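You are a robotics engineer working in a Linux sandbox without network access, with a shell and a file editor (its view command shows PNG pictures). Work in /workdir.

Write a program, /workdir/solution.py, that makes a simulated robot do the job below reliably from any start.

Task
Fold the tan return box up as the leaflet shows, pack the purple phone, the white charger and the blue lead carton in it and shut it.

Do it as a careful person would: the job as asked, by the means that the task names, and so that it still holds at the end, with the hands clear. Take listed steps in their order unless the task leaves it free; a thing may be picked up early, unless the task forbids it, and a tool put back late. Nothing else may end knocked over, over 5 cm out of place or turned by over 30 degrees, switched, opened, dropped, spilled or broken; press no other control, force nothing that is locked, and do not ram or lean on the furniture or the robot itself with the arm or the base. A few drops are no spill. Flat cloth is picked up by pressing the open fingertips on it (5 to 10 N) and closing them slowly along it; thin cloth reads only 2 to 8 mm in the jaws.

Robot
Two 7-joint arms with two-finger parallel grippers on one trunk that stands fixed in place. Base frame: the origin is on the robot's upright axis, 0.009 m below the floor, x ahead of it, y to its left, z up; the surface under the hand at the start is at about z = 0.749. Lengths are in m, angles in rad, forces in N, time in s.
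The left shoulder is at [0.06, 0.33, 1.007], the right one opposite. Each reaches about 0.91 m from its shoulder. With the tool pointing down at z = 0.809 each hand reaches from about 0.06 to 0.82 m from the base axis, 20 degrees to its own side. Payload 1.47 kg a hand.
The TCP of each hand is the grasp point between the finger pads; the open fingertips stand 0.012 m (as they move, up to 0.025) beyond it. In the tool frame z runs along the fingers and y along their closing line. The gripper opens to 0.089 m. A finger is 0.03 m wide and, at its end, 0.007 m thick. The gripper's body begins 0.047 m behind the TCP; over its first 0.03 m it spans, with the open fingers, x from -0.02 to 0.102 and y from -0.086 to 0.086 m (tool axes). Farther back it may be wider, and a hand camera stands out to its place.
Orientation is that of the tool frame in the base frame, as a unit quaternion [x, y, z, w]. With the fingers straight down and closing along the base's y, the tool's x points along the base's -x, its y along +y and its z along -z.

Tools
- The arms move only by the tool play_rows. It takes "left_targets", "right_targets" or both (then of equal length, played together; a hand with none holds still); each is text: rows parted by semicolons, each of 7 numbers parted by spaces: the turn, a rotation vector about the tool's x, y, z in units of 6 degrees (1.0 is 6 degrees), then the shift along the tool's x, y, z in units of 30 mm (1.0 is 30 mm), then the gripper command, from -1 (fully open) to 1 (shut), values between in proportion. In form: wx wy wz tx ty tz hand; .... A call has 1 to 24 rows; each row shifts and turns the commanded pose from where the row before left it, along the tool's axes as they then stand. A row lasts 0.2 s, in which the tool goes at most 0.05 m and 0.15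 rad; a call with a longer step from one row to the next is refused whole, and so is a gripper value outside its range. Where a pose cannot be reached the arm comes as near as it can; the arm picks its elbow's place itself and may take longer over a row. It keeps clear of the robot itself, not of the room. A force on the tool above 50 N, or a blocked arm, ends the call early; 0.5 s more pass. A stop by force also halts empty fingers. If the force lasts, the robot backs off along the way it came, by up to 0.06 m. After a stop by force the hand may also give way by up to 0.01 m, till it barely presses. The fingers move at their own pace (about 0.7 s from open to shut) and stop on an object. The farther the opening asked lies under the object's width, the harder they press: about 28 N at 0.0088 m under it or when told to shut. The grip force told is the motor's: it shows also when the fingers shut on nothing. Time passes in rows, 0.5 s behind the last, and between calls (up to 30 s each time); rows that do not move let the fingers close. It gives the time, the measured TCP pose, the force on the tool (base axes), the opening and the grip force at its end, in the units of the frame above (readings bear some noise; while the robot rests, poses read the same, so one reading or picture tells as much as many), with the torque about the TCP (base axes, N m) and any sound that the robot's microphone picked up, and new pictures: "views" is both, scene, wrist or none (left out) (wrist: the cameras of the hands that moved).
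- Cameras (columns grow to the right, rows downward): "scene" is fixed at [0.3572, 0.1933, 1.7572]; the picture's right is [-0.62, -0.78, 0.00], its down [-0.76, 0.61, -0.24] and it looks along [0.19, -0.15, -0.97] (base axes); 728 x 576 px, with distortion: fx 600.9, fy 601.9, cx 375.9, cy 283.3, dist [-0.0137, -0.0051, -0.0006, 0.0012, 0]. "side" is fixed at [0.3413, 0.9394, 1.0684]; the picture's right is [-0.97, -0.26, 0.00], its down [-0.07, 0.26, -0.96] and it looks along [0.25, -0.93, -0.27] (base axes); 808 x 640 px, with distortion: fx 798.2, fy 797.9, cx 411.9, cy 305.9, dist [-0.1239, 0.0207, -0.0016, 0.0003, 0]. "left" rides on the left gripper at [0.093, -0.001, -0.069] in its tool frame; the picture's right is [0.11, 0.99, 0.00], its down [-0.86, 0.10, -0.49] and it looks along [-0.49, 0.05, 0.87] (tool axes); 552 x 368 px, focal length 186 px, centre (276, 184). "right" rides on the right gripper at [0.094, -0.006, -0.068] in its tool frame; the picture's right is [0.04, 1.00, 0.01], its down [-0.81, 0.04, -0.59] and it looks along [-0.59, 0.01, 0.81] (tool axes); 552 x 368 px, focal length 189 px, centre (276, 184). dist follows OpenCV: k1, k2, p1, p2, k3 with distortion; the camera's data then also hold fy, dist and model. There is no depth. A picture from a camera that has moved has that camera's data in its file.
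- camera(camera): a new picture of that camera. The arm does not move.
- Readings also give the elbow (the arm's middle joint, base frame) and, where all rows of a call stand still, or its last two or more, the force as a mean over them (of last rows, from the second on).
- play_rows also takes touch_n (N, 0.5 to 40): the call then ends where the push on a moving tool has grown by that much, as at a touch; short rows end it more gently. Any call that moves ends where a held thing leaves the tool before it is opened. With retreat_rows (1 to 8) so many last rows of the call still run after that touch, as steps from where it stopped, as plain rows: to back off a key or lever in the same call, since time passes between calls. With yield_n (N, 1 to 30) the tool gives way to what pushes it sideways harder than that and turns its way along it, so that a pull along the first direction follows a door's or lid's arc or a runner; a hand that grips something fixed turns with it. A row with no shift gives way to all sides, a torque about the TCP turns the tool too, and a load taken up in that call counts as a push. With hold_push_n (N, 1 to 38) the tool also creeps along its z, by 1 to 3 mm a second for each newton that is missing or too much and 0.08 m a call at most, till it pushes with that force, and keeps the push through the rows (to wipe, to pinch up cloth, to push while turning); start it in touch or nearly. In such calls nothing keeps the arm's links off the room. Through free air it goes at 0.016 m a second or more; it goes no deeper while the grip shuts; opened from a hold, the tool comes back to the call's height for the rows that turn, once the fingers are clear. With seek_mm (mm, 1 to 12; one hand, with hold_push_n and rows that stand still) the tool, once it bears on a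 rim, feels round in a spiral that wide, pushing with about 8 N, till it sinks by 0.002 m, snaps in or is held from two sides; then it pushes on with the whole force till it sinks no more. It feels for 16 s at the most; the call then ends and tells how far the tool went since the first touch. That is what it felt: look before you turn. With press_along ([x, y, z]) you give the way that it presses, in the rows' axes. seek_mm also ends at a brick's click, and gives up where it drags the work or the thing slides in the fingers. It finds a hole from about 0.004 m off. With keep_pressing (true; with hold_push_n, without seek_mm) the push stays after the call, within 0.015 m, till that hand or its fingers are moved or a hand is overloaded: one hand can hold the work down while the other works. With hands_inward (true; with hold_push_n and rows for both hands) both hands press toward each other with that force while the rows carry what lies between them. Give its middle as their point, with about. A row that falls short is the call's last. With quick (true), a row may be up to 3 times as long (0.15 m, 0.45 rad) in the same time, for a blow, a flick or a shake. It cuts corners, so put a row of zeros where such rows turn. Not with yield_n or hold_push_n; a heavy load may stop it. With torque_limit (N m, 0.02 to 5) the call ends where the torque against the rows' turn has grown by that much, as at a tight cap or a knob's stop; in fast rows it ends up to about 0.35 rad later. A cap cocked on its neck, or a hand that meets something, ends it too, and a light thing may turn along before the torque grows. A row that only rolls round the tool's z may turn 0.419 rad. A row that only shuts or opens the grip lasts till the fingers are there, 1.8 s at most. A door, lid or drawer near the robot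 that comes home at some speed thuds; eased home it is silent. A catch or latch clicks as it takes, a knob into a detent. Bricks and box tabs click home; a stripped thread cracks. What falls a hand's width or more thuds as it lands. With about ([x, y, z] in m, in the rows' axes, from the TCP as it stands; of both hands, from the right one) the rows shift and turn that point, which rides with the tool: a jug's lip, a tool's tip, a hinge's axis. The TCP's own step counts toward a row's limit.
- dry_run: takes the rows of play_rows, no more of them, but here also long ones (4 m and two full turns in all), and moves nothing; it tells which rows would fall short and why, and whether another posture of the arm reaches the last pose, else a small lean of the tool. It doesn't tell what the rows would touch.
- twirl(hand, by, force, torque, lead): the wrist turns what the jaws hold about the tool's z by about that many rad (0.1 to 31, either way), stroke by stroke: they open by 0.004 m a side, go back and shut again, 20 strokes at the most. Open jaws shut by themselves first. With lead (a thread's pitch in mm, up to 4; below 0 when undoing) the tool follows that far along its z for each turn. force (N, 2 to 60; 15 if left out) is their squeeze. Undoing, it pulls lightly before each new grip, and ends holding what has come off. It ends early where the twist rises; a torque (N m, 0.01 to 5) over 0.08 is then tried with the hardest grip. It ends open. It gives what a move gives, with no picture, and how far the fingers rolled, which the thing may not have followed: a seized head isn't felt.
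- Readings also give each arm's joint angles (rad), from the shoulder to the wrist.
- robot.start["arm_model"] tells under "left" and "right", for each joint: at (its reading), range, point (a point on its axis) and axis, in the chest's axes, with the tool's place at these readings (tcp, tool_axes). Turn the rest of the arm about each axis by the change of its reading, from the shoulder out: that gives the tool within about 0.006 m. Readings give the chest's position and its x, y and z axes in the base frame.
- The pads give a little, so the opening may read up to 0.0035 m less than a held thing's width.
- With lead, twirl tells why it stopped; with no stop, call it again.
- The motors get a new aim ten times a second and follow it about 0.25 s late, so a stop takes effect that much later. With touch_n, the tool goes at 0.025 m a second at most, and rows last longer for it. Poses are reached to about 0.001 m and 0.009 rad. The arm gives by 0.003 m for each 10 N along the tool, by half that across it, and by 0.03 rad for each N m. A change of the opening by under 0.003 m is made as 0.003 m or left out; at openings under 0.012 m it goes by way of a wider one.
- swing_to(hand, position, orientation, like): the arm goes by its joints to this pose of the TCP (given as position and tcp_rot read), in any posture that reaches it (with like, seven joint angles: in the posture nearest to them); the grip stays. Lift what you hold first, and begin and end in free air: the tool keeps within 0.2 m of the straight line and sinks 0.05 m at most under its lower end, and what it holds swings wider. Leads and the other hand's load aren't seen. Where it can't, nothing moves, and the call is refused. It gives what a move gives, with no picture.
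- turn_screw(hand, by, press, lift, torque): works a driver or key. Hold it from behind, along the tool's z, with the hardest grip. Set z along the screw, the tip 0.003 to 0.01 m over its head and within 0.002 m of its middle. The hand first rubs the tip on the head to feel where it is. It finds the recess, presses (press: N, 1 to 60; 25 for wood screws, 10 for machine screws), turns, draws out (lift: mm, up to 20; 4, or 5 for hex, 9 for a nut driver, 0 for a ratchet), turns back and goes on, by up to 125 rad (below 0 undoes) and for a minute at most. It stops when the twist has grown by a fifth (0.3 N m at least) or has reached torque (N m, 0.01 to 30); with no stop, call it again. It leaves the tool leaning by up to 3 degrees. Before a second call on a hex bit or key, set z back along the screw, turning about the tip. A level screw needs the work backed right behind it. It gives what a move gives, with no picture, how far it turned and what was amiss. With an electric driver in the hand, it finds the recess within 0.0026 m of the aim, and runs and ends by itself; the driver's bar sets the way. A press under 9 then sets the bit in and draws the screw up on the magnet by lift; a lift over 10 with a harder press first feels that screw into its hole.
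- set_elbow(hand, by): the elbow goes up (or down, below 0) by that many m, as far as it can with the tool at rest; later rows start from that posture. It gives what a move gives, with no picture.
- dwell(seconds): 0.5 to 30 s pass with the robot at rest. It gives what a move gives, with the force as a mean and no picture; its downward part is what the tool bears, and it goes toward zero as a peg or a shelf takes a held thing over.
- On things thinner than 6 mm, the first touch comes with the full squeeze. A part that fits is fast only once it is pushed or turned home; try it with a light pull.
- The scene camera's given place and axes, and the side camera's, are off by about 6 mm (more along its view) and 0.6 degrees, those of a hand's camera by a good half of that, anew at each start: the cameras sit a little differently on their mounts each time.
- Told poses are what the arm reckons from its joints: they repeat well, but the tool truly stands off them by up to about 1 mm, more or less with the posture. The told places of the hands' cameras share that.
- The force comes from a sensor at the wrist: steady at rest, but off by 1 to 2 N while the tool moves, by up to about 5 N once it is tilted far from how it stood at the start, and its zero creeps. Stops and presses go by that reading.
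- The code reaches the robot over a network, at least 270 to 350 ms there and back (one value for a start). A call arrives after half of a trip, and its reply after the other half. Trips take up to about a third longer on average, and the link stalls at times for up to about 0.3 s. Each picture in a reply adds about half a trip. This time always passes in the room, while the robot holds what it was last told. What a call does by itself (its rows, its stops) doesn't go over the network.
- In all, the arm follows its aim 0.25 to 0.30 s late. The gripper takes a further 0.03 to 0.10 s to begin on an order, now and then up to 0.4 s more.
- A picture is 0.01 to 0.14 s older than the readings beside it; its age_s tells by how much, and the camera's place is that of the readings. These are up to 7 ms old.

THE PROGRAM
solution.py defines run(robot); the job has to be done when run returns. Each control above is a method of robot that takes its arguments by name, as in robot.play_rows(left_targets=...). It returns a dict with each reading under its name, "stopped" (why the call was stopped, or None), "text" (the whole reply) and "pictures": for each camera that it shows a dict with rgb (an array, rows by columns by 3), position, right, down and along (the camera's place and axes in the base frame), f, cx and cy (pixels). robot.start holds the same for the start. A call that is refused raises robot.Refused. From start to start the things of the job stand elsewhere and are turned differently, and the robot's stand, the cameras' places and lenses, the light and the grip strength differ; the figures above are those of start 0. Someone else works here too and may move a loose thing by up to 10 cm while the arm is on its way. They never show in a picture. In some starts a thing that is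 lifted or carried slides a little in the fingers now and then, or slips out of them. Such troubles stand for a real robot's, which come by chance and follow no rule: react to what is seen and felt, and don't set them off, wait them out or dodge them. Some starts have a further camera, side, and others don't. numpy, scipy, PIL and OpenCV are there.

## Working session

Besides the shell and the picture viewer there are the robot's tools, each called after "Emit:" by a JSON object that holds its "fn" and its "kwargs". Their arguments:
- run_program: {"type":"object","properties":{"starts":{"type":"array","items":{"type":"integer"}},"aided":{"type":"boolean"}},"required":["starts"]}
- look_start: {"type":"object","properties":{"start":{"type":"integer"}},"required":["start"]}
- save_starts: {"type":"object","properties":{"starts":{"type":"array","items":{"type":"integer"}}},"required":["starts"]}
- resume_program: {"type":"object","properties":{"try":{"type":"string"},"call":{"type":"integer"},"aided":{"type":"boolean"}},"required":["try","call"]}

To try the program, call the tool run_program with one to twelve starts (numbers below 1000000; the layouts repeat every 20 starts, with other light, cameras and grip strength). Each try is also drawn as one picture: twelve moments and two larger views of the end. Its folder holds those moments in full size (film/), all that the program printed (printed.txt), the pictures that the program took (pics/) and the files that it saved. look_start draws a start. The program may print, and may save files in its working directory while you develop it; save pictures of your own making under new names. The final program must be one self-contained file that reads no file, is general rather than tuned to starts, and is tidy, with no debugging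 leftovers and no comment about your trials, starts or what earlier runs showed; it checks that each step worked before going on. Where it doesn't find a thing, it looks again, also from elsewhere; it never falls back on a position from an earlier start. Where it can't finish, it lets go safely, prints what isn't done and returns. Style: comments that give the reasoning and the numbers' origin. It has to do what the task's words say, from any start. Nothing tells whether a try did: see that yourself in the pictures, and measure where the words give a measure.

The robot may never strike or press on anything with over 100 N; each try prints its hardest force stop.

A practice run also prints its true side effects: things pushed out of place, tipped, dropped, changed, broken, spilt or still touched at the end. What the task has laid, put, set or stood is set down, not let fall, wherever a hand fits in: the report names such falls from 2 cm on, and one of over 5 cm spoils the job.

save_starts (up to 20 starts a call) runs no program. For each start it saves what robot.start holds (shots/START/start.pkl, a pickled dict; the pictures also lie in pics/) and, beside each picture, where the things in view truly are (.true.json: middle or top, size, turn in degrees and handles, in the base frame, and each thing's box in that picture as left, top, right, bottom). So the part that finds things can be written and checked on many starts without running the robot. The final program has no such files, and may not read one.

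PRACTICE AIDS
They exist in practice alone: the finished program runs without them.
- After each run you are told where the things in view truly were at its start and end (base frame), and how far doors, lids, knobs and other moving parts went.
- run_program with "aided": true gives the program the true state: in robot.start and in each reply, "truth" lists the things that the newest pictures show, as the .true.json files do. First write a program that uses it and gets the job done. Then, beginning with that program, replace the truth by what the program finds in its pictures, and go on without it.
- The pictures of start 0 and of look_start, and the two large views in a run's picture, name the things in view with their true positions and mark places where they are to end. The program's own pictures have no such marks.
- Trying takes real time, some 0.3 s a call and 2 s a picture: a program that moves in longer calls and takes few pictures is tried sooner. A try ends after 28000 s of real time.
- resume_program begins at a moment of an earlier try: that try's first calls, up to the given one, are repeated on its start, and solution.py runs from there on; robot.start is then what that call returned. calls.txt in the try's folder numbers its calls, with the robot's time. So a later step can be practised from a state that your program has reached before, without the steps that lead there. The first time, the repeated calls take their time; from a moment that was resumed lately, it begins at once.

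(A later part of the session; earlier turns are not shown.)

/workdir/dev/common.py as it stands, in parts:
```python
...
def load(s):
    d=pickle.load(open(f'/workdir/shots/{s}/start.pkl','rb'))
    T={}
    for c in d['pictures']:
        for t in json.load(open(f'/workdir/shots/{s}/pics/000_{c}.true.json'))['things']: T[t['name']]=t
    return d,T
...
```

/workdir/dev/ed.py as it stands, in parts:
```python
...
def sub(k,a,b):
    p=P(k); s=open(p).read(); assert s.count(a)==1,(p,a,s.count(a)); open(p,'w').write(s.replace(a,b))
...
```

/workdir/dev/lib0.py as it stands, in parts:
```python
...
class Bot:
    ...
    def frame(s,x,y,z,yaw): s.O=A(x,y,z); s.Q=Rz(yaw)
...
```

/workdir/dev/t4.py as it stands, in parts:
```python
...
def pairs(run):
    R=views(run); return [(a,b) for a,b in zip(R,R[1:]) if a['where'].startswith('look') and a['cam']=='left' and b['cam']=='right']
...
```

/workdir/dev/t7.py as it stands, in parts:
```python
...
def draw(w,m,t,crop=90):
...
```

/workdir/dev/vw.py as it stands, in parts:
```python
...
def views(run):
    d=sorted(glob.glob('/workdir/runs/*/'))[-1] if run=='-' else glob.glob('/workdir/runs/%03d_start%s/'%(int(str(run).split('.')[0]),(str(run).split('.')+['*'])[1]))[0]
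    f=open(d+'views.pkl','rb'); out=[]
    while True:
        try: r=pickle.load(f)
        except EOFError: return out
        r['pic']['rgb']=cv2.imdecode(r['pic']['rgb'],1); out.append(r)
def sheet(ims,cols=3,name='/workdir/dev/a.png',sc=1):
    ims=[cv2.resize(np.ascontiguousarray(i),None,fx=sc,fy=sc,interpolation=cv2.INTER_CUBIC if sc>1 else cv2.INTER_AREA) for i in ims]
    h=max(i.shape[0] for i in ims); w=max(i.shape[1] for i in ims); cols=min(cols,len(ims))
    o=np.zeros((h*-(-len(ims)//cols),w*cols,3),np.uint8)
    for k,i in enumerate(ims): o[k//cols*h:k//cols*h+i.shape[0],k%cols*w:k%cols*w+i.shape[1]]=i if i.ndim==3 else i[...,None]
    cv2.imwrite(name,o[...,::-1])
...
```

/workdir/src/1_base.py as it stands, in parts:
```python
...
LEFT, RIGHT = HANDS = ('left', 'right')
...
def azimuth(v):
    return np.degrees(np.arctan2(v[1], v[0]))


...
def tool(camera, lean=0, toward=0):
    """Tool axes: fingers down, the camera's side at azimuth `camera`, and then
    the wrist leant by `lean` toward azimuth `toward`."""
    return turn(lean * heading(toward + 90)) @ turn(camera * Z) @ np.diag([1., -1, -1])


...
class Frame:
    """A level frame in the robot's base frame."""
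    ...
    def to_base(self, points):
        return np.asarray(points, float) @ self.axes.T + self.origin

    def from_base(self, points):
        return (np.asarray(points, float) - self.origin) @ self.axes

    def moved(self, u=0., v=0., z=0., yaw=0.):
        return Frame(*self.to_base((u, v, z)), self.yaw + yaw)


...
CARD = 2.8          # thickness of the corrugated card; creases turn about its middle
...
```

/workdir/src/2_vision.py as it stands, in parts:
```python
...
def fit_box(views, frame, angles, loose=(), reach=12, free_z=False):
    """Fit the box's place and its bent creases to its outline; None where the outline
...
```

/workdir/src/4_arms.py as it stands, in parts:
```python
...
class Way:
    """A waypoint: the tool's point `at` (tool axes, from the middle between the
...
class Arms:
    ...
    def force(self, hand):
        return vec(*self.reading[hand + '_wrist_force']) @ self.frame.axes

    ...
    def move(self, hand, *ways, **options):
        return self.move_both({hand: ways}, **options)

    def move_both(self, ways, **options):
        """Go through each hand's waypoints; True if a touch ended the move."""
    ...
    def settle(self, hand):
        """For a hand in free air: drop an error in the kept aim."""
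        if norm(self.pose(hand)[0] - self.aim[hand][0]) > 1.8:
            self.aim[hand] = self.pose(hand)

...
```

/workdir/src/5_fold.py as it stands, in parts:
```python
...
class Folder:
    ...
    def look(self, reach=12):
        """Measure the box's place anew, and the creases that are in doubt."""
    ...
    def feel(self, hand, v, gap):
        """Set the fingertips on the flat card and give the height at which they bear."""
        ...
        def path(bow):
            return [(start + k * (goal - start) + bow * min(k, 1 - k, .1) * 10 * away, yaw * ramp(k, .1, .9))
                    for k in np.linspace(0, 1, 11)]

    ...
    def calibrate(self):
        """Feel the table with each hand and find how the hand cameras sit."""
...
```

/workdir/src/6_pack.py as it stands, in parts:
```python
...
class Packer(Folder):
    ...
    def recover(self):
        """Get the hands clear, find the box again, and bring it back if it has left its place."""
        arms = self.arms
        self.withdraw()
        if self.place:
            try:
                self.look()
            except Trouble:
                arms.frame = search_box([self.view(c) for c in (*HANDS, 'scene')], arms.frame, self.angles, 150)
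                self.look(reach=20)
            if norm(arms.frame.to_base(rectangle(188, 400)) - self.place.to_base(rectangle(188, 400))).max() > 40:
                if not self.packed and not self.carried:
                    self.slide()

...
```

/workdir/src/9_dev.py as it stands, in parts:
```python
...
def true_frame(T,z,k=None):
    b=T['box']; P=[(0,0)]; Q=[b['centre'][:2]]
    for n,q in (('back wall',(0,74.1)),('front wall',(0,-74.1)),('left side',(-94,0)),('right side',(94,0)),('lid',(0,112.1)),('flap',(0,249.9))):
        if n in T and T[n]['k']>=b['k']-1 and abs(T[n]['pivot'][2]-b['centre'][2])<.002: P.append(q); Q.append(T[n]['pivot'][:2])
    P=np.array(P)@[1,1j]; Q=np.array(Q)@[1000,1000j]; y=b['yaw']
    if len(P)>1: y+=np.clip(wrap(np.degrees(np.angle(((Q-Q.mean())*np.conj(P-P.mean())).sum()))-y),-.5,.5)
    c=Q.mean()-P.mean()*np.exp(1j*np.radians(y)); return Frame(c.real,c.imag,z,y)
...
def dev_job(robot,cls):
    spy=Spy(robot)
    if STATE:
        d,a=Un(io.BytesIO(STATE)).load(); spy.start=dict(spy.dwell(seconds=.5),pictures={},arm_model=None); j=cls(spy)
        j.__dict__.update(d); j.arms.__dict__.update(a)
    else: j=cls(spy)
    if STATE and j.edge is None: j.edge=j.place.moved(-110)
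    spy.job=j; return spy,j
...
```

```bash
cd /workdir && python3 - <<'E'
import sys; sys.path.insert(0,'dev')
from ed import *
sub(6,"if not self.packed and not self.carried:","if not any(self.picks.values()):")
E
cat dev/ed.py; cat > src/e4.py <<'E'
def run(robot):
    spy,j=dev_job(robot,Watched); a=j.arms
    def tf():
        return true_frame(spy.T,a.frame.origin[2])
    a.move_both({LEFT:[Way((0,90,150),tool(0),80)],RIGHT:[Way((-20,-260,200),tool(0),30)]}); a.settle(LEFT); j.look()
    h=j.feel(LEFT,50,80); a.frame=a.frame.moved(z=h-CARD)
    a.move(LEFT,Way((0,50,8),tool(0),80,step=4))
    k=1
    for gap,press,step in ((80,12,15),(80,24,15),(80,24,4),(80,24,30),(44,24,15),(0,24,15)):
        out=[]
        for du,dv,dy in ((-40,0,0),(0,40,0),(0,0,15)):
            a.frame=f=tf(); du,dv,dy=k*du,k*dv,k*dy
            a.move(LEFT,*[Way((0,50,9),tool(0),gap)]*3); a.settle(LEFT)
            a.move(LEFT,Way((0,50,CARD),tool(0),gap,step=4),*[Way((0,50,CARD),tool(0),gap,step=4,push=-press*Z)]*2,Way((du,50+dv,CARD),tool(dy),gap,step=step,push=-press*Z))
            F=a.force(LEFT); g=tf(); out.append(f'{f.from_base(g.to_base(50*Y))[:2]-(0,50)} {g.yaw-f.yaw:.1f} F{F}')
            a.move(LEFT,Way((du,50+dv,9),tool(dy),gap,step=5))
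        print(gap,press,step,k,*out,sep=' | '); k=-k
E
./mk e4 68.2 'slide the box'
```

```text
def P(k):
    import glob; return glob.glob(f'/workdir/src/{k}*.py')[0]
def sub(k,a,b):
    p=P(k); s=open(p).read(); assert s.count(a)==1,(p,a,s.count(a)); open(p,'w').write(s.replace(a,b))
def between(k,a,b,new):
    p=P(k); s=open(p).read(); i=s.index(a); j=s.index(b,i) if b else len(s); open(p,'w').write(s[:i]+new+s[j:])
resume 068_start2 call 9
```

Emit:
{"fn": "resume_program", "kwargs": {"try": "068_start2", "call": 9, "aided": true}}

```text
start 2: the program ran to its end; ended at 160 s after 76 calls; force stops 0; side effects: the hand isn't clear of return box; picture: runs/069_start2/film.png
truly, at the start (base frame, m): tan return box middle [0.55, -0.043, 0.736], turned -33.0 degrees; purple phone middle [0.373, -0.238, 0.772], turned -38.0 degrees; tan return box inside top [0.551, -0.042, 0.737], turned -33.0 degrees; white charger middle [0.419, -0.286, 0.752], turned -161.0 degrees; blue lead carton middle [0.504, -0.332, 0.75], turned -46.0 degrees; tan return box left side middle [0.455, 0.018, 0.736], turned to 0.0 degrees (shut 90.0, open 0.0); tan return box back wall middle [0.601, 0.035, 0.736], turned to -0.0 degrees (shut 90.0, open 0.0); tan return box left back ear middle [0.506, 0.096, 0.736], turned to 0.0 degrees (shut 90.0, open 0.0); tan return box front wall middle [0.499, -0.122, 0.736], turned to -0.0 degrees (shut 90.0, open 0.0); tan return box left front ear middle [0.404, -0.061, 0.736], turned to 0.0 degrees (shut 90.0, open 0.0); red job board middle [0.446, -0.293, 0.749], turned 53.0 degrees; tan return box wall top middle [0.487, -0.14, 0.736], turned to 0.0 degrees (shut 90.0, open 0.0); tan return box lid middle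 [0.649, 0.109, 0.736], turned to 0.0 degrees (shut 90.0, open 0.0); tan return box left lid wing middle [0.564, 0.167, 0.736], turned to 0.0 degrees (shut 90.0, open 0.0); tan return box right side middle [0.645, -0.105, 0.736], turned to 0.0 degrees (shut 90.0, open 0.0); tan return box right back ear middle [0.695, -0.027, 0.736], turned to 0.0 degrees (shut 90.0, open 0.0)
truly, at the end (base frame, m): tan return box middle [0.523, -0.025, 0.736], turned -34.0 degrees; purple phone middle [0.373, -0.238, 0.772], turned -38.0 degrees; tan return box inside top [0.524, -0.023, 0.738], turned -34.0 degrees; white charger middle [0.419, -0.286, 0.752], turned -161.0 degrees; blue lead carton middle [0.504, -0.332, 0.75], turned -46.0 degrees; tan return box back wall middle [0.575, 0.053, 0.736], turned to -0.0 degrees (shut 90.0, open 0.0); tan return box right back ear middle [0.669, -0.011, 0.736], turned to 0.1 degrees (shut 90.0, open 0.0); tan return box left back ear middle [0.481, 0.115, 0.736], turned to 0.1 degrees (shut 90.0, open 0.0); tan return box right side middle [0.617, -0.088, 0.736], turned to 0.1 degrees (shut 90.0, open 0.0); tan return box left side middle [0.429, 0.039, 0.736], turned to 0.1 degrees (shut 90.0, open 0.0); tan return box lid middle [0.624, 0.126, 0.736], turned to 0.0 degrees (shut 90.0, open 0.0); tan return box front wall middle [0.471, -0.102, 0.736], turned to 0.2 degrees (shut 90.0, open 0.0); tan return box wall top middle [0.459, -0.121, 0.736], turned to -0.0 degrees (shut 90.0, open 0.0); tan return box right lid wing middle [0.712, 0.07, 0.736], turned to 0.1 degrees (shut 90.0, open 0.0); tan return box left lid wing middle [0.54, 0.186, 0.736], turned to 0.0 degrees (shut 90.0, open 0.0); tan return box right front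 ear middle [0.565, -0.166, 0.736], turned to 0.1 degrees (shut 90.0, open 0.0)
truly, parts that move: tan return box left side turns from 90 (shut) to 0 (open) degrees: 0 at the start, 0 to 0.1 on the way, 0.1 at the end; tan return box back wall turns from 90 (shut) to 0 (open) degrees: -0 at the start, -0 to 0.1 on the way, -0 at the end; tan return box left back ear turns from 90 (shut) to 0 (open) degrees: 0 at the start, 0 to 0.1 on the way, 0.1 at the end; tan return box front wall turns from 90 (shut) to 0 (open) degrees: -0 at the start, -0 to 0.2 on the way, 0.2 at the end; tan return box left front ear turns from 90 (shut) to 0 (open) degrees: 0 at the start, 0 to 0.1 on the way, 0.1 at the end; tan return box wall top turns from 90 (shut) to 0 (open) degrees: 0 at the start, 0 to 0 on the way, -0 at the end; tan return box lid turns from 90 (shut) to 0 (open) degrees: 0 at the start, -0.1 to 0 on the way, 0 at the end; tan return box left lid wing turns from 90 (shut) to 0 (open) degrees: 0 at the start, 0 to 0 on the way, 0 at the end
80 | 12 | 15 | 1 | [-34.4   1.4] -0.3 F[4.1 0.2 8.8] | [ 0.3 27.2] 0.1 F[-0.2 -3.4 10.8] | [-0.2  0.1] 0.3 F[0.9 0.4 9. ]
80 | 24 | 15 | -1 | [28.4  1.3] 0.0 F[-4.7  0.8 15.2] | [ -1.  -22.2] 0.2 F[-2.4  8.6 21.4] | [ 0.3 -0. ] -0.2 F[ 0.2  2.1 19.3]
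80 | 24 | 4 | 1 | [-35.3  -0. ] -0.0 F[ 6. -0. 16.] | [-1.4 22.8] -0.4 F[-1.5 -7.8 21.2] | [-0.1  0.1] 0.1 F[ 0.3 -1.5 18.1]
80 | 24 | 30 | -1 | [28.6  0.9] 0.0 F[-5.5  1.2 16.5] | [ -0.9 -22.5] 0.3 F[-0.8  8.3 21.4] | [-0.1 -0.1] -0.1 F[ 1.3  3.  17. ]
44 | 24 | 15 | 1 | [-32.9   0.4] -0.1 F[ 8.1 -0.2 19.7] | [-0.6 22.8] -0.3 F[-0.4 -9.4 24.1] | [-0.  0.] 0.0 F[ 0.  -1.3 22.5]
0 | 24 | 15 | -1 | [33.3  0.5] -0.1 F[-11.    0.5  27.2] | [  0.1 -27.8] -0.1 F[-1.7 10.  25. ] | [0. 0.] 0.0 F[ 0.8  0.3 23. ]
```

```bash
cd /workdir; ./t 68.11 28 110 | cut -c1-170
```

```text
[29] feel L:0.7,110.9,20.0 F-0.0,0.7,0.1 g44.0/0 |  | box -1.6,-3.0 0
[30] feel L:0.8,110.5,3.2 F-0.1,0.5,1.0 g44.0/0 |  | box -1.6,-3.0 0 stopped in row 8 (left hand): the force on the tool changed by as much as was asked; the commanded po
[31] feel L:0.8,110.5,3.2 F2.2,0.5,6.7 g44.4/1 |  | box -1.6,-3.0 0
[32] calibrate L:-3.1,112.0,68.5 F-0.0,0.4,0.1 g44.0/0 |  | box -3.6,-2.5 0
[33] hover L:0.4,140.1,129.6 F0.3,0.3,0.3 g88.9/0 |  | box -3.6,-2.5 0
[35] calibrate L:-20.4,390.9,199.9 F0.1,0.6,0.2 g29.9/0 |  | box -3.6,-2.5 0
[36] hover R:-0.2,50.2,129.9 F0.2,-0.5,0.0 g88.9/0 |  | box -3.6,-2.5 0
[38] hover R:-0.4,-19.9,160.3 F-0.3,-0.3,0.2 g88.9/0 |  | box -3.6,-2.5 0
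[40] feel R:-0.8,-50.2,19.6 F-0.1,-0.4,0.5 g44.4/0 |  | box -3.6,-2.5 0
[41] feel R:-0.6,-50.0,2.8 F0.1,-0.2,0.8 g44.4/0 |  | box -2.6,-2.8 0 stopped in row 8 (right hand): the force on the tool changed by as much as was asked; the commanded 
[42] feel R:-0.7,-50.0,2.5 F-0.8,-0.3,7.7 g44.9/1 |  | box -2.6,-2.8 0
[43] calibrate R:-2.6,-51.7,66.6 F-0.2,-0.4,-0.2 g44.4/0 |  | box -3.8,-3.5 0
[44] hover R:0.7,-80.1,130.4 F-0.1,-0.1,0.2 g88.9/0 |  | box -3.8,-3.5 0
===== fold the right side up
[46] hold L:-20.3,269.9,170.3 F-0.0,0.7,0.0 g29.9/0 R:0.7,-40.4,87.9 F0.4,-0.7,-0.1 g0.0/23 |  | box -0.6,-0.1 1
   look err [-1.1 -0.6] -0.40
[49] hold R:0.3,-40.8,4.2 F-0.5,-2.3,34.7 g0.0/22 |  | box 0.9,0.3 0
[50] hover L:96.1,29.8,100.3 F0.3,0.2,0.0 g79.6/0 |  | box 0.9,0.3 0
   look err [ 0.3 -2.3] -0.85 RS=0(0.0)
[53] pinch L:95.7,30.0,0.9 F1.0,-0.2,8.5 g80.7/3 |  | box -0.1,2.9 0
[54] pinch L:97.6,30.0,1.0 F0.6,1.1,13.2 g72.4/7 |  | box -0.1,2.9 0
[55] pinch L:89.8,32.2,-0.9 F0.3,1.2,3.2 g54.8/0 | RS=5 | box -1.1,3.1 0 stopped in row 9 (left hand): the held thing left the tool; the commanded pose is now the measure
[56] pinch L:96.6,29.6,8.2 F0.1,0.7,0.1 g80.1/0 R:-0.9,-39.1,3.9 F-1.4,-2.9,37.3 g0.0/22 | RS=7 | box -1.1,3.1 0
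[57] bend L:115.1,29.8,3.6 F-0.4,0.9,2.7 g44.0/0 |  | box -1.1,3.1 0
[58] bend L:57.3,29.2,26.8 F3.4,0.9,3.7 g44.9/2 | RS=118 | box -1.1,3.1 1
[59] wait l:56.9,29.2,26.7 F2.9,0.9,4.2 g44.9/2 r:-1.0,-39.1,3.9 F-1.3,-2.7,37.2 g0.0/22 |  | box -1.1,3.1 1
[60] bend L:90.5,29.8,73.4 F0.1,0.6,0.2 g44.0/0 | RS=65 | box -1.1,3.1 1
[61] overbend L:73.5,29.5,17.5 F4.8,3.9,26.0 g0.0/23 | RBE=-18 RFE=-18 RS=144 | box -1.1,3.1 1
[62] wait l:70.1,29.4,11.5 F4.3,1.3,16.1 g0.0/23 r:-1.0,-39.1,3.9 F-1.0,-2.7,36.9 g0.0/22 | RBE=-75 RFE=-75 RS=160 | box -1.1,3.1 1
[63] overbend L:110.7,30.4,71.5 F0.1,0.7,-0.1 g0.0/22 | RBE=-38 RFE=-38 RS=88 | box -1.1,3.1 1
[64] hover L:0.6,59.2,98.7 F0.2,0.8,0.1 g0.0/22 |  | box -1.1,3.1 1
   look err [ 1.2 -1.7] -1.05 RS=89(87.8)
===== fold the left side up
[67] hover L:-94.6,29.2,98.9 F0.4,0.7,0.0 g79.6/0 |  | box -1.3,2.1 2
   look err [ 1.2 -2.8] -1.01 LS=0(0.1)
[70] pinch L:-96.0,30.1,0.8 F-0.8,0.5,10.9 g81.6/5 |  | box -1.3,3.2 2
[71] pinch L:-96.5,29.9,1.1 F-4.6,4.2,19.7 g73.9/14 |  | box -1.3,3.2 2
[72] pinch L:-97.2,30.1,9.4 F0.3,0.8,0.4 g80.3/0 | LS=10 | box -0.3,2.9 1
[73] bend L:-116.1,30.8,4.0 F0.1,0.7,0.3 g43.6/0 |  | box -0.3,2.9 1
[74] bend L:-58.4,29.9,28.2 F-3.0,2.1,3.5 g44.4/2 | LS=118 | box -0.3,2.9 1
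[75] wait l:-58.1,29.8,28.1 F-2.9,2.2,3.4 g44.0/2 r:-0.4,-38.8,4.1 F-0.6,-2.4,36.8 g0.0/22 |  | box -0.3,2.9 1
[76] bend L:-91.7,30.3,75.0 F-0.1,0.3,0.2 g43.6/0 | LS=65 | box -0.3,2.9 1
[77] overbend L:-72.6,30.4,17.5 F-12.3,4.5,26.6 g0.0/23 | LBE=-27 LFE=-27 LS=147 | box 0.6,2.7 1
[78] wait l:-69.9,30.2,12.5 F-4.1,0.3,13.1 g0.0/23 r:-0.2,-38.7,4.1 F-0.3,-2.3,36.3 g0.0/23 | LBE=-74 LFE=-74 LS=159 | box 0.6,2.7 1
[79] overbend L:-111.3,30.4,73.4 F0.1,0.5,0.4 g0.0/22 | LBE=-38 LFE=-38 LS=88 | box 0.6,2.7 1
[80] hover L:-0.0,60.4,99.7 F0.3,0.7,0.3 g0.0/23 |  | box 0.6,2.7 1
   look err [ 0.4 -1.6] -1.07 LS=89(88.4)
===== fold the back ears in
[83] hover L:-0.9,59.2,100.0 F-0.1,0.7,0.4 g0.0/23 |  | box -0.2,1.5 1
[84] ear L:150.4,117.9,18.2 F-0.1,0.4,0.4 g0.0/23 |  | box -0.2,1.5 1
[85] ear L:74.9,55.6,19.4 F0.6,1.9,2.8 g0.0/23 | RBE=-10 RS=138 | box -4.3,-2.7 2
[86] wait l:75.1,55.4,19.2 F0.8,1.7,3.2 g0.0/23 r:-3.4,-43.9,3.7 F-6.2,-8.9,41.4 g0.0/22 |  | box -4.3,-2.7 2
[87] ear L:64.0,89.6,66.0 F-0.2,1.0,0.4 g0.0/22 | RBE=1 RS=88 | box -5.0,-1.5 3
[88] ear L:-151.3,118.4,17.4 F-0.2,0.7,0.4 g0.0/22 |  | box -5.0,-1.5 3
[89] ear L:-75.4,56.0,17.9 F0.0,0.6,0.5 g0.0/23 |  | box -4.8,-0.5 3
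[90] wait l:-75.3,56.3,17.8 F-0.1,0.6,0.5 g0.0/22 r:-3.1,-42.4,3.8 F-5.2,-6.6,40.6 g0.0/22 |  | box -4.8,-0.5 3
[91] ear L:-64.9,89.6,66.1 F-0.1,0.4,0.5 g0.0/23 |  | box -3.8,-0.7 3
[92] hover L:-0.5,60.5,99.8 F0.2,0.6,0.8 g0.0/22 |  | box -3.8,-0.7 3
   look err [ 0.2 -0.8] -0.89 RBE=0(1.2) LBE=-37(-38.0)
!!!!! TROUBLE the right back ear stands at only 0 degrees
[95] withdraw L:5.7,61.9,99.8 F-0.2,0.6,0.5 g0.0/23 R:0.1,-40.2,5.1 F-2.2,-2.2,6.7 g0.0/23 |  | box 0.3,1.0 1
[96] withdraw L:0.8,62.1,129.7 F-0.1,0.4,0.4 g0.0/22 R:-18.4,-39.9,127.3 F0.3,-1.0,0.0 g0.0/23 |  | box 0.3,1.0 1
[97] withdraw L:-20.1,270.2,169.4 F-0.1,0.3,0.3 g29.9/0 R:-19.6,-189.5,169.2 F-0.2,-0.5,0.2 g29.9/0 |  | box 0.3,1.0 1
   look err [ 1.8 -0.7] -0.92 RBE=10(1.2) LBE=-50(-38.0)
[100] hold L:-19.2,269.9,169.8 F-0.2,0.6,0.3 g29.9/0 R:0.7,-40.9,86.7 F0.3,-1.0,0.2 g0.0/23 |  | box -1.6,0.6 1
   look err [-2.2 -0.8] -0.67 RBE=90(1.2) LBE=-36(-38.0)
[103] hold R:0.9,-40.8,3.9 F-1.7,-3.9,36.9 g0.0/23 |  | box 2.4,0.8 1
[104] hover L:-0.5,59.6,99.9 F-0.4,0.0,0.7 g0.0/23 |  | box 2.4,0.8 1
[105] ear L:-151.0,117.9,17.3 F-0.4,0.6,0.5 g0.0/22 |  | box 2.4,0.8 1
[106] ear L:-77.3,75.1,19.4 F-5.7,40.2,22.8 g0.0/22 | BW=-9 FW=2 LBE=24 LS=113 LID=7 | box 13.0,-28.9 5
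[107] wait l:-77.7,73.9,19.9 F-6.5,37.9,23.3 g0.0/23 r:11.2,-57.0,4.8 F7.0,-20.1,36.9 g0.0/22 | LS=111 | box 12.8,-29.9 5
[108] ear L:-64.0,89.8,65.3 F-0.1,0.4,0.2 g0.0/22 | BW=0 LBE=4 LS=88 LID=-0 | box 18.0,-22.0 -0
[109] hover L:0.2,60.5,99.9 F0.1,0.8,0.1 g0.0/23 |  | box 17.0,-21.7 -0
   look err [ 0.5 -1.2] -0.77 RBE=-14(1.2) LBE=12(4.5)
!!!!! TROUBLE the right back ear stands at only -14 degrees
```

```bash
cd /workdir && python3 - <<'E'
import json,glob
S=set()
for s in range(40):
    T={t['name']:t for f in glob.glob(f'/workdir/shots/{s}/**/*.true.json',recursive=True) for t in (lambda j: j if isinstance(j,list) else j.get('things',j))(json.load(open(f)))}
    S.add(tuple(tuple(T[n]['size']) if n in T else None for n in ('tan return box','tan return box lid','tan return box right side')))
print(S); print(T['tan return box'],T['tan return box lid'])
E
cat > dev/t8.py <<'E'
import sys; from t4 import *
run=sys.argv[1]; ns=list(map(int,sys.argv[2:])); ims=[]
for a,b in pairs(run):
    if a['n'] not in ns and b['n'] not in ns: continue
    V=[mk(a),mk(b)]; T=b['T']; fr=Frame(*b['frame']); t=true_frame(T,fr.origin[2]); true={n:x['now'] for n,x in T.items() if 'now' in x and abs(x['now'])>3}
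    f=fit_box(V,fr,true); print(a['n'],f and (t.from_base(f[0].origin),f[0].yaw-t.yaw),true,a['mounts'])
    ims+=[draw(r,v,*(f or (t,true))) for r,v in zip((a,b),V)]
sheet(ims,2)
E
cd dev && python3 t8.py 68.11 68
```

```text
68 (array([ 1.1, -2.8,  0. ]), np.float64(-0.9868837317422496)) {'right side': 87.8, 'right back ear': -37.5, 'right front ear': -37.5} {'left': array([ 5.2,  0.3,  1.7, -0.4, -0.4,  0.3]), 'right': array([ 4.5, -0.1, -0.5, -0. , -0.2,  0.6])}Traceback (most recent call last):
  File "<stdin>", line 5, in <module>
  File "<stdin>", line 5, in <genexpr>
KeyError: 'size'
```

View /workdir/dev/a.png

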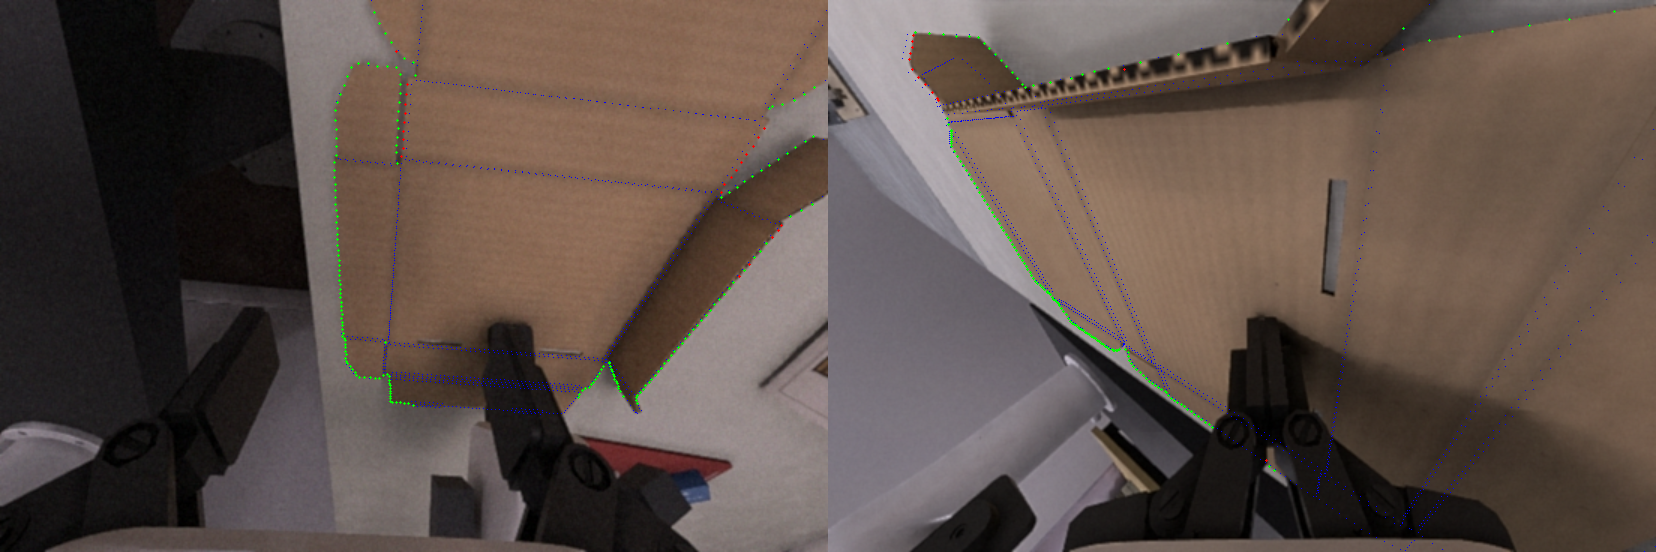

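```bash
cd /workdir/dev && cat > t9.py <<'E'
import sys; from t4 import *
run=sys.argv[1]; R=views(run); M=[r['mounts'] for r in R if r['mounts']][0]; print(M)
for r in R:
    if r['cam']=='scene' or r['n']>int(sys.argv[2]) or r['n']<8: continue
    r['mounts']=M; v=mk(r); T=r['T']; z=[q['frame'][2] for q in R if q['mounts']and q['n']>50][0]; t=true_frame(T,z); true={n:x['now'] for n,x in T.items() if 'now' in x and abs(x['now'])>3}
    f=fit_box([v],t,true); g=fit_box([v],t,true,free_z=True); p,A,_=r['poses'][r['cam']]
    print(r['n'],r['cam'],r['where'][:14],t.from_base(p),'cam%.0f'%(azimuth(A[:,0])-t.yaw),f and (t.from_base(f[0].origin)[:2],round(float(f[0].yaw-t.yaw),2)),g and (t.from_base(g[0].origin),round(float(g[0].yaw-t.yaw),2)),T['box']['yaw'],round(t.yaw,2),'z',round(z,1),T['box']['centre'][2])
print(T['box'],T['lid'])
E
python3 t9.py 68.11 82
```

```text
{'left': array([ 5.2,  0.3,  1.7, -0.4, -0.4,  0.3]), 'right': array([ 4.5, -0.1, -0.5, -0. , -0.2,  0.6])}
8 left survey<att [ 28.8 116.  254.2] cam-13 (array([-1.9,  1.1]), -1.02) (array([-1.9,  1. , -0.7]), -1.01) 13.0 12.7 z 743.3 0.745
9 right survey<att [ -45.8 -215.6  254.7] cam-12 (array([ 2.8, -1.3]), -1.09) (array([ 2.8, -1.4,  0.1]), -1.1) 13.0 12.7 z 743.3 0.745
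11 left look<look<slid [  3.4  93.8 165.8] cam-0 (array([-1.7,  0. ]), -0.98) (array([-1.7,  0. , -0.3]), -0.98) 13.0 12.64 z 743.3 0.745
17 left look<look<slid [ -5.9  66.4 166.5] cam1 (array([-0.9, -0.6]), -0.75) (array([-0.9, -0.5, -0.2]), -0.76) 14.0 13.5 z 743.3 0.745
23 left look<look<slid [  1.9  85.6 165.3] cam-0 (array([-1.2, -0.6]), -0.93) (array([-1.3, -0.5, -0.6]), -0.94) 14.0 14.32 z 743.3 0.745
26 left calibrate<att [  1.8  13.2 142.2] cam-91 (array([-1.1,  1.4]), -1.05) (array([-1.1,  1.6, -0.2]), -1.08) 14.0 14.31 z 743.3 0.745
28 left calibrate<att [  2.7  83.8 172.6] cam-1 (array([-1.5, -0.7]), -0.97) (array([-1.5, -0.7, -0.2]), -0.96) 14.0 14.32 z 743.3 0.745
34 left calibrate<att [  4.5 142.7 142. ] cam90 (array([ 0.1, -0. ]), -0.89) (array([0.1, 0. , 0.2]), -0.88) 14.0 14.22 z 743.3 0.745
37 right calibrate<att [  3.3  52.7 142.3] cam90 (array([-0.4, -0.6]), -0.87) (array([-0.3, -0.6,  0. ]), -0.87) 14.0 14.19 z 743.3 0.745
39 right calibrate<att [  2.6 -17.3 172.7] cam-0 (array([-0. , -0.9]), -0.9) (array([-0. , -0.9, -0. ]), -0.9) 14.0 14.23 z 743.3 0.745
45 right calibrate<att [  4.  -77.1 142.8] cam-90 (array([ 0.3, -0.2]), -0.98) (array([ 0.3, -0.2,  0.2]), -0.98) 14.0 14.2 z 743.3 0.745
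47 left look<look<hold [-15.8 269.9 195.6] cam-1 (array([-2.7,  0.2]), -0.61) (array([-2.8,  0.2, -0.1]), -0.62) 14.0 14.18 z 743.3 0.745
48 right look<look<hold [  0.2 -54.8 107.6] cam-1 (array([-0.5, -1. ]), -0.71) (array([-0.5, -1. ,  0.2]), -0.7) 14.0 14.18 z 743.3 0.745
51 left look<look<bend [ 95.4  28.2 116.6] cam89 (array([1.6, 0.3]), -1.14) (array([ 1.5,  0.1, -0.5]), -1.19) 14.0 14.35 z 743.3 0.745
52 right look<look<bend [ -1.2 -55.5  24. ] cam-1 (array([-0. , -4.3]), -0.81) (array([-0.1, -5.8,  0.3]), -0.79) 14.0 14.35 z 743.3 0.745
65 left look<look<stan [  2.8  56.4 123.5] cam89 (array([ 1.6, -1.1]), -0.95) (array([ 1.7, -1.1,  0.3]), -0.9) 15.0 14.51 z 743.3 0.745
66 right look<look<stan [ -0.8 -55.7  23.7] cam-1 (array([ 0.3, -3.5]), -0.61) (array([ 0.3, -3.7,  0.2]), -0.6) 15.0 14.51 z 743.3 0.745
68 left look<look<bend [-92.9  29.2 115.2] cam89 (array([ 1.5, -2.5]), -0.87) (array([ 1.6, -2.4,  0.8]), -0.89) 15.0 14.5 z 743.3 0.745
69 right look<look<bend [ -0.8 -55.7  23.7] cam-1 (array([ 0.3, -3.5]), -0.59) (array([ 0.3, -3.6,  0.2]), -0.59) 15.0 14.5 z 743.3 0.745
81 left look<look<stan [  0.2  57.4 124.5] cam89 (array([ 0.9, -1. ]), -1.06) (array([ 0.9, -0.9,  0.3]), -1.04) 14.0 14.14 z 743.3 0.745
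82 right look<look<stan [ -1.  -55.6  23.9] cam-0 (array([-0.3, -3.3]), -0.65) (array([-0.3, -3.4,  0.1]), -0.66) 14.0 14.14 z 743.3 0.745
{'name': 'tan return box', 'centre': [0.443, 0.086, 0.745], 'size': [0.188, 0.148, 0.003], 'yaw': 14.0, 'tilt': 0, 'foot_top_z': [0.743, 0.746], 'k': 83} {'name': 'tan return box lid', 'centre': [0.398, 0.262, 0.745], 'moves': 'turns', 'axis': [0.97, 0.24, 0.0], 'pivot': [0.415, 0.195, 0.745], 'now': -0.0, 'shut_open': [90.0, 0.0], 'k': 83}
```

```bash
cd /workdir/dev && cat > t10.py <<'E'
import sys; from t4 import *
run=sys.argv[1]; R=views(run); M=[r['mounts'] for r in R if r['mounts']][0]; print(M)
n0=[r['n'] for r in R if r['where'].startswith('calib')][0]; n1=[r['n'] for r in R if r['where'].startswith('look<look<hold')][1]
z=[q['frame'][2] for q in R if q['mounts'] and q['n']>=n1][0]
V={h:[mk(r) for r in R if n0<=r['n']<=n1 and r['cam']==h] for h in HANDS}
T=[r for r in R if r['n']==n1][0]['T']; t=true_frame(T,z)
M,f=calibrate(V,t); print(M,t.from_base(f.origin),f.yaw-t.yaw)
for r in R:
    if r['cam']=='scene' or r['n']>int(sys.argv[2]) or r['n']<n0: continue
    r['mounts']=M; v=mk(r); T=r['T']; t=true_frame(T,z); true={n:x['now'] for n,x in T.items() if 'now' in x and abs(x['now'])>3}
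    f=fit_box([v],t,true); p,A,_=r['poses'][r['cam']]
    print(r['n'],r['cam'],r['where'][:14],t.from_base(p),'cam%.0f'%(azimuth(A[:,0])-t.yaw),f and (t.from_base(f[0].origin)[:2],round(float(f[0].yaw-t.yaw),2)))
E
python3 t10.py 68.11 82;python3 t10.py 68.15 100
```

```text
{'left': array([ 5.2,  0.3,  1.7, -0.4, -0.4,  0.3]), 'right': array([ 4.5, -0.1, -0.5, -0. , -0.2,  0.6])}
{'left': array([ 4.1,  0.7,  1.7, -0.3, -0.1, -0.1]), 'right': array([ 3. , -0.5, -0.5, -0. ,  0.1,  0.2])} [ 0.5 -0.2  0. ] -0.34705243141154796
26 left calibrate<att [  1.8  13.2 142.2] cam-91 (array([-0.7,  1.4]), -0.5)
28 left calibrate<att [  2.7  83.8 172.6] cam-1 (array([-0.9, -0.5]), -0.44)
34 left calibrate<att [  4.5 142.7 142. ] cam90 (array([ 1.2, -0.2]), -0.35)
37 right calibrate<att [  3.3  52.7 142.3] cam90 (array([-0.4, -0.2]), -0.34)
39 right calibrate<att [  2.6 -17.3 172.7] cam-0 (array([ 0.2, -0.5]), -0.36)
45 right calibrate<att [  4.  -77.1 142.8] cam-90 (array([ 0.1, -0.7]), -0.44)
47 left look<look<hold [-15.8 269.9 195.6] cam-1 (array([-0.4,  0.5]), -0.08)
48 right look<look<hold [  0.2 -54.8 107.6] cam-1 (array([ 0.1, -0.5]), -0.27)
51 left look<look<bend [ 95.4  28.2 116.6] cam89 (array([ 1.7, -0.8]), -0.59)
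52 right look<look<bend [ -1.2 -55.5  24. ] cam-1 (array([ 0.3, -2.6]), -0.39)
65 left look<look<stan [  2.8  56.4 123.5] cam89 (array([ 1.9, -1.4]), -0.43)
66 right look<look<stan [ -0.8 -55.7  23.7] cam-1 (array([ 0.7, -2.2]), -0.26)
68 left look<look<bend [-92.9  29.2 115.2] cam89 (array([ 1.5, -2. ]), -0.34)
69 right look<look<bend [ -0.8 -55.7  23.7] cam-1 (array([ 0.7, -2.3]), -0.25)
81 left look<look<stan [  0.2  57.4 124.5] cam89 (array([ 1.3, -1.3]), -0.54)
82 right look<look<stan [ -1.  -55.6  23.9] cam-0 (array([ 0.1, -2.2]), -0.29)
{'left': array([ 3.4,  0.7,  6.7, -0.2,  0.2, -0.3]), 'right': array([ 2.9, -2.6,  4.3,  0.1,  0.5,  0.3])}
{'left': array([ 2.8,  0.7,  6.7, -0.2,  0.4, -0.4]), 'right': array([ 2.7, -2.2,  4.4,  0.1,  0.6,  0.2])} [-0.1  0.5  0. ] 0.11626692250633752
28 left calibrate<att [  3.4  15.3 142.5] cam-90 (array([-1.2,  1.3]), 0.28)
30 left calibrate<att [  3.8  85.1 173.2] cam-0 (array([-1. ,  0.7]), 0.16)
36 left calibrate<att [  5.8 143.1 142.8] cam90 (array([-0.9,  0.4]), 0.04)
39 right calibrate<att [  3.7  55.1 142. ] cam90 (array([-0.7,  0.3]), -0.02)
41 right calibrate<att [  2.6 -14.9 172.1] cam-1 (array([-0.8,  0.4]), -0.03)
47 right calibrate<att [  3.3 -76.6 142.2] cam-90 (array([-0.8,  0.6]), 0.05)
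49 left look<look<hold [-20.4 270.7 195.3] cam-0 (array([-0.3,  0.8]), 0.13)
50 right look<look<hold [ -0.5 -55.3 108.2] cam-0 (array([0. , 1.5]), 0.09)
53 left look<look<bend [ 94.7  33.4 115.7] cam90 (array([-0.3, -0.3]), 0.08)
54 right look<look<bend [  0.3 -53.9  25.7] cam-0 (array([-0.1,  1.7]), 0.12)
62 left look<look<reco [-13.9 270.8 195.6] cam-1 (array([0.1, 0.7]), 0.29)
63 right look<look<reco [ -20.2 -189.8  195.3] cam-1 (array([-0.6,  0.3]), 0.27)
65 left look<look<hold [-20.9 270.  195.6] cam0 (array([-0.4,  0.8]), 0.21)
66 right look<look<hold [ -0.5 -55.6 108.7] cam0 (array([-0.1,  1.7]), 0.12)
69 left look<look<bend [ 95.9  32.8 115.8] cam90 (array([-0.3, -0.5]), 0.06)
70 right look<look<bend [  0.3 -53.4  25.4] cam-0 (array([-0.4,  1.4]), 0.08)
82 left look<look<stan [  1.7  60.7 125. ] cam90 (array([-0.1,  0.1]), 0.33)
83 right look<look<stan [  0.5 -53.3  25.5] cam-0 (array([-0.2,  1.3]), 0.19)
85 left look<look<bend [-95.8  30.5 116.8] cam90 (array([-0.4,  0.6]), 0.19)
86 right look<look<bend [  0.5 -53.3  25.5] cam-0 (array([-0.2,  1.2]), 0.19)
98 left look<look<stan [ -0.8  61.2 125.3] cam90 (array([-0.3,  0.6]), 0.2)
99 right look<look<stan [  0.5 -53.3  25.5] cam-0 (array([-0.2,  1.2]), 0.12)
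```

```bash
cd /workdir && grep -E '^\[5[5-8]\]' runs/068_start15/trace.txt | cut -c1-420; ./t 68.15 'pack the phone' | cut -c1-190 | head -40; python3 - <<'E'
import pickle
f=open('/workdir/runs/068_start15/log.pkl','rb')
while True:
    try: n,o=pickle.load(f)
    except EOFError: break
    if n in (7,10,24,27,29,35,37,48,52,55,58,61,68,74): print(n,o['left_position'],o['left_joint angles'],o['left_elbow'])
import pickle
m=pickle.load(open('/workdir/shots/0/start.pkl','rb'))['arm_model']['left']; print(m['range'])
E
```

```text
[55] 107s pinch<bend<stand L:97.3,29.6,1.1 F-0.5,0.0,9.3 g82.0/4 r:0.0,-41.3,4.7 F-1.8,-3.2,33.4 g0.0/19 |  | box -0.3,-2.2 0
[56] 109s pinch<bend<stand L:97.5,29.8,1.2 F-2.3,0.6,13.4 g72.8/7 r:0.0,-41.3,4.7 F-1.3,-2.6,32.9 g0.0/19 |  | box -0.3,-2.2 0
[57] 113s pinch<bend<stand L:97.4,29.6,10.0 F0.0,-0.1,0.0 g79.6/0 r:-1.2,-41.1,4.4 F-3.5,-3.4,34.2 g0.0/20 | RS=2 | box -2.4,-1.5 1
[58] 115s bend<stand<fold_side L:112.2,28.9,9.3 F0.3,0.0,-0.3 g43.6/0 r:-1.1,-41.0,4.4 F-3.1,-3.1,33.8 g0.0/20 |  | box -2.4,-1.5 1 left hand out of reach, approached as far as the arm can: row 2 (row 2: the arm is stretched; short by 0.005 m and 0.017 rad)
===== pack the phone
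[249] let_go R:-0.4,-12.9,88.1 F0.3,-0.5,0.3 g0.0/19 |  | box 1.0,-1.6 0
[250] pack L:0.2,329.2,201.8 F0.4,-0.3,-0.2 g88.8/0 |  | box 1.0,-1.6 0
[251] hover R:98.3,-413.1,124.7 F0.3,0.0,0.4 g88.8/0 |  | box 1.0,-1.6 0
[253] hover R:98.4,-414.0,124.9 F0.2,0.1,0.2 g88.8/0 |  | box 1.0,-1.6 0
[255] hover R:98.2,-414.1,125.0 F-0.3,0.3,-0.2 g88.8/0 |  | box 1.0,-1.6 0
[257] hover R:170.5,-450.9,125.3 F-0.1,0.5,-0.1 g88.8/0 |  | box 1.0,-1.6 0
[259] hover R:171.7,-451.0,125.0 F0.0,0.4,-0.3 g88.8/0 |  | box 1.0,-1.6 0
[261] hover R:171.9,-451.1,124.8 F0.3,0.2,0.2 g88.8/0 |  | box 1.0,-1.6 0
   found phone [ 171.4 -449.9   32.8] yaw 69 tilt 0 [114.7   7.9  53.6] err[-0.7  1.8 -1.2] [8, 54, 115]
   grasp [ 171.4 -449.9   44.6] cam 69 [ 0. -0.] w 7.9 gap 27.9 [ 0.   0.  38.6] 0.0s
[263] pick R:172.9,-450.5,132.0 F0.3,0.2,0.0 g88.8/0 |  | box 1.0,-1.6 0
[265] pick R:172.3,-450.6,104.0 F0.2,0.0,0.2 g28.0/0 |  | box 1.0,-1.6 0
[266] pick R:172.8,-450.5,44.8 F0.3,0.2,0.4 g28.0/0 |  | box 1.0,-1.6 0
[267] pick R:172.6,-450.8,44.8 F-0.1,0.2,0.6 g8.0/24 |  | box 1.0,-1.6 0
[268] pick R:172.3,-451.3,86.7 F0.1,0.4,-0.6 g8.0/24 |  | box 1.0,-1.6 0
[269] lower R:3.3,-56.5,86.4 F0.6,0.2,-1.0 g8.0/24 |  | box 1.0,-1.6 0
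   look err [-0.5  1.3] 0.33 BW=44(42.4) LID=0(0.5)
[272] lower R:3.8,-56.2,41.9 F0.5,0.1,0.1 g8.0/24 |  | box 0.4,-0.9 0 stopped in row 14 (right hand): the force on the tool changed by as much as was asked; the commanded pose now lies on th
[273] put R:3.7,-56.2,41.6 F0.4,0.1,0.0 g15.2/0 |  | box 0.4,-0.9 0
[274] lay_over R:0.3,-14.5,10.9 F0.3,0.3,0.2 g28.0/0 |  | box 0.5,-1.9 0
[275] lay_over R:-0.2,-5.5,10.9 F0.4,-0.0,0.2 g28.0/0 |  | box 0.5,-1.9 0
[276] put R:-0.6,-5.4,59.5 F0.5,-0.0,0.2 g28.0/0 |  | box 0.5,-1.9 0
[277] hover R:-0.4,-56.3,124.1 F0.4,-0.0,0.1 g88.8/0 |  | box 0.5,-1.9 0
[279] hover R:-0.7,-55.7,124.5 F0.5,0.2,0.1 g88.8/0 |  | box 0.5,-1.9 0
[281] hover R:-1.0,-55.5,124.1 F0.5,0.3,0.1 g88.8/0 |  | box 0.5,-1.9 0
[283] hover R:96.4,-412.5,123.3 F0.5,0.2,-0.1 g88.8/0 |  | box 0.5,-1.9 0
[285] hover R:97.2,-412.6,125.3 F0.9,-0.1,0.2 g88.8/0 |  | box 0.5,-1.9 0
[287] hover R:97.2,-412.6,124.9 F0.5,0.1,0.1 g88.8/0 |  | box 0.5,-1.9 0
[289] hover R:48.3,-206.2,125.3 F0.7,0.1,-0.2 g88.8/0 |  | box 0.5,-1.9 0
[291] hover R:48.5,-207.0,124.8 F0.4,-0.0,-0.1 g88.8/0 |  | box 0.5,-1.9 0
[293] hover R:49.1,-206.0,124.7 F0.4,0.0,0.0 g88.8/0 |  | box 0.5,-1.9 0
[295] hover R:0.3,0.1,125.5 F0.2,0.0,0.1 g88.8/0 |  | box 0.5,-1.9 0
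[297] hover R:-0.0,0.1,125.7 F0.6,0.2,-0.2 g88.8/0 |  | box 0.5,-1.9 0
[299] hover R:0.8,-0.0,125.3 F0.4,-0.1,0.2 g88.8/0 |  | box 0.5,-1.9 0
   found phone [  2.7 -37.3   6.6] yaw -0 tilt 0 [110.9  51.9   7.6] err[-0.3 -0.4 -1.4] [8, 54, 115]
   look err [-1.3  0.3] 0.10 BW=44(41.6) LID=0(0.3)
!!!!! TROUBLE the fingers can't get at the phone
[303] withdraw L:0.1,330.9,201.3 F0.3,-0.2,-0.2 g88.8/0 R:1.2,1.5,125.3 F0.4,-0.1,0.0 g88.8/0 |  | box 1.3,-0.7 0
[304] withdraw L:0.1,330.9,201.3 F0.2,-0.3,-0.2 g88.8/0 R:1.1,1.6,130.7 F0.2,0.0,0.0 g88.8/0 |  | box 1.3,-0.7 0
7 [0.5901, 0.0048, 0.9978] [0.553, 0.539, -0.003, 1.218, 0.003, 1.386, 0.545] [0.2259, 0.2281, 1.2309]
10 [0.6032, -0.0148, 0.9135] [0.562, 0.653, 0.005, 1.276, -0.003, 1.215, 0.538] [0.2459, 0.213, 1.208]
24 [0.5929, 0.1333, 0.9072] [0.321, 0.377, 0.037, 1.723, -0.014, 1.04, 0.206] [0.208, 0.2788, 1.26]
27 [0.5789, 0.047, 0.8845] [0.244, 0.503, 0.312, 1.627, -0.173, 1.044, -1.112] [0.2359, 0.269, 1.24]
29 [0.5893, 0.1161, 0.9152] [0.339, 0.379, 0.052, 1.698, -0.021, 1.063, 0.251] [0.2072, 0.275, 1.2601]
35 [0.5987, 0.174, 0.8848] [0.478, 0.394, -0.223, 1.777, 0.098, 0.988, 1.639] [0.207, 0.267, 1.2579]
37 [0.6177, 0.4244, 0.9681] [-0.026, 0.326, -0.168, 1.621, 0.058, 1.199, -0.36] [0.203, 0.342, 1.2681]
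48 [0.5907, 0.3042, 0.9373] [0.129, 0.23, -0.089, 1.841, 0.026, 1.072, -0.117] [0.1771, 0.319, 1.2801]
52 [0.6707, 0.0529, 0.8577] [0.545, 0.831, -0.195, 1.152, 0.155, 1.175, 1.778] [0.28, 0.2091, 1.166]
55 [0.6737, 0.0507, 0.7586] [0.525, 1.009, -0.173, 1.119, 0.182, 1.063, 1.765] [0.3032, 0.2001, 1.1193]
58 [0.6905, 0.0476, 0.7753] [0.464, 1.222, -0.157, 0.663, 0.183, 1.377, 1.784] [0.326, 0.2058, 1.059]
61 [0.5907, 0.3048, 0.9376] [0.105, 0.232, -0.061, 1.838, 0.014, 1.075, -0.105] [0.178, 0.321, 1.2801]
68 [0.6696, 0.055, 0.8578] [0.527, 0.826, -0.169, 1.155, 0.136, 1.178, 1.808] [0.2811, 0.212, 1.1681]
74 [0.69, 0.0514, 0.7697] [0.435, 1.307, -0.126, 0.515, 0.164, 1.461, 1.81] [0.3319, 0.2111, 1.033]
[[-3.05433, 3.05433], [-2.02458, 2.05949], [-3.05433, 3.05433], [-0.05236, 3.15905], [-3.05433, 3.05433], [-1.65806, 3.10669], [-3.05433, 3.05433]]
```

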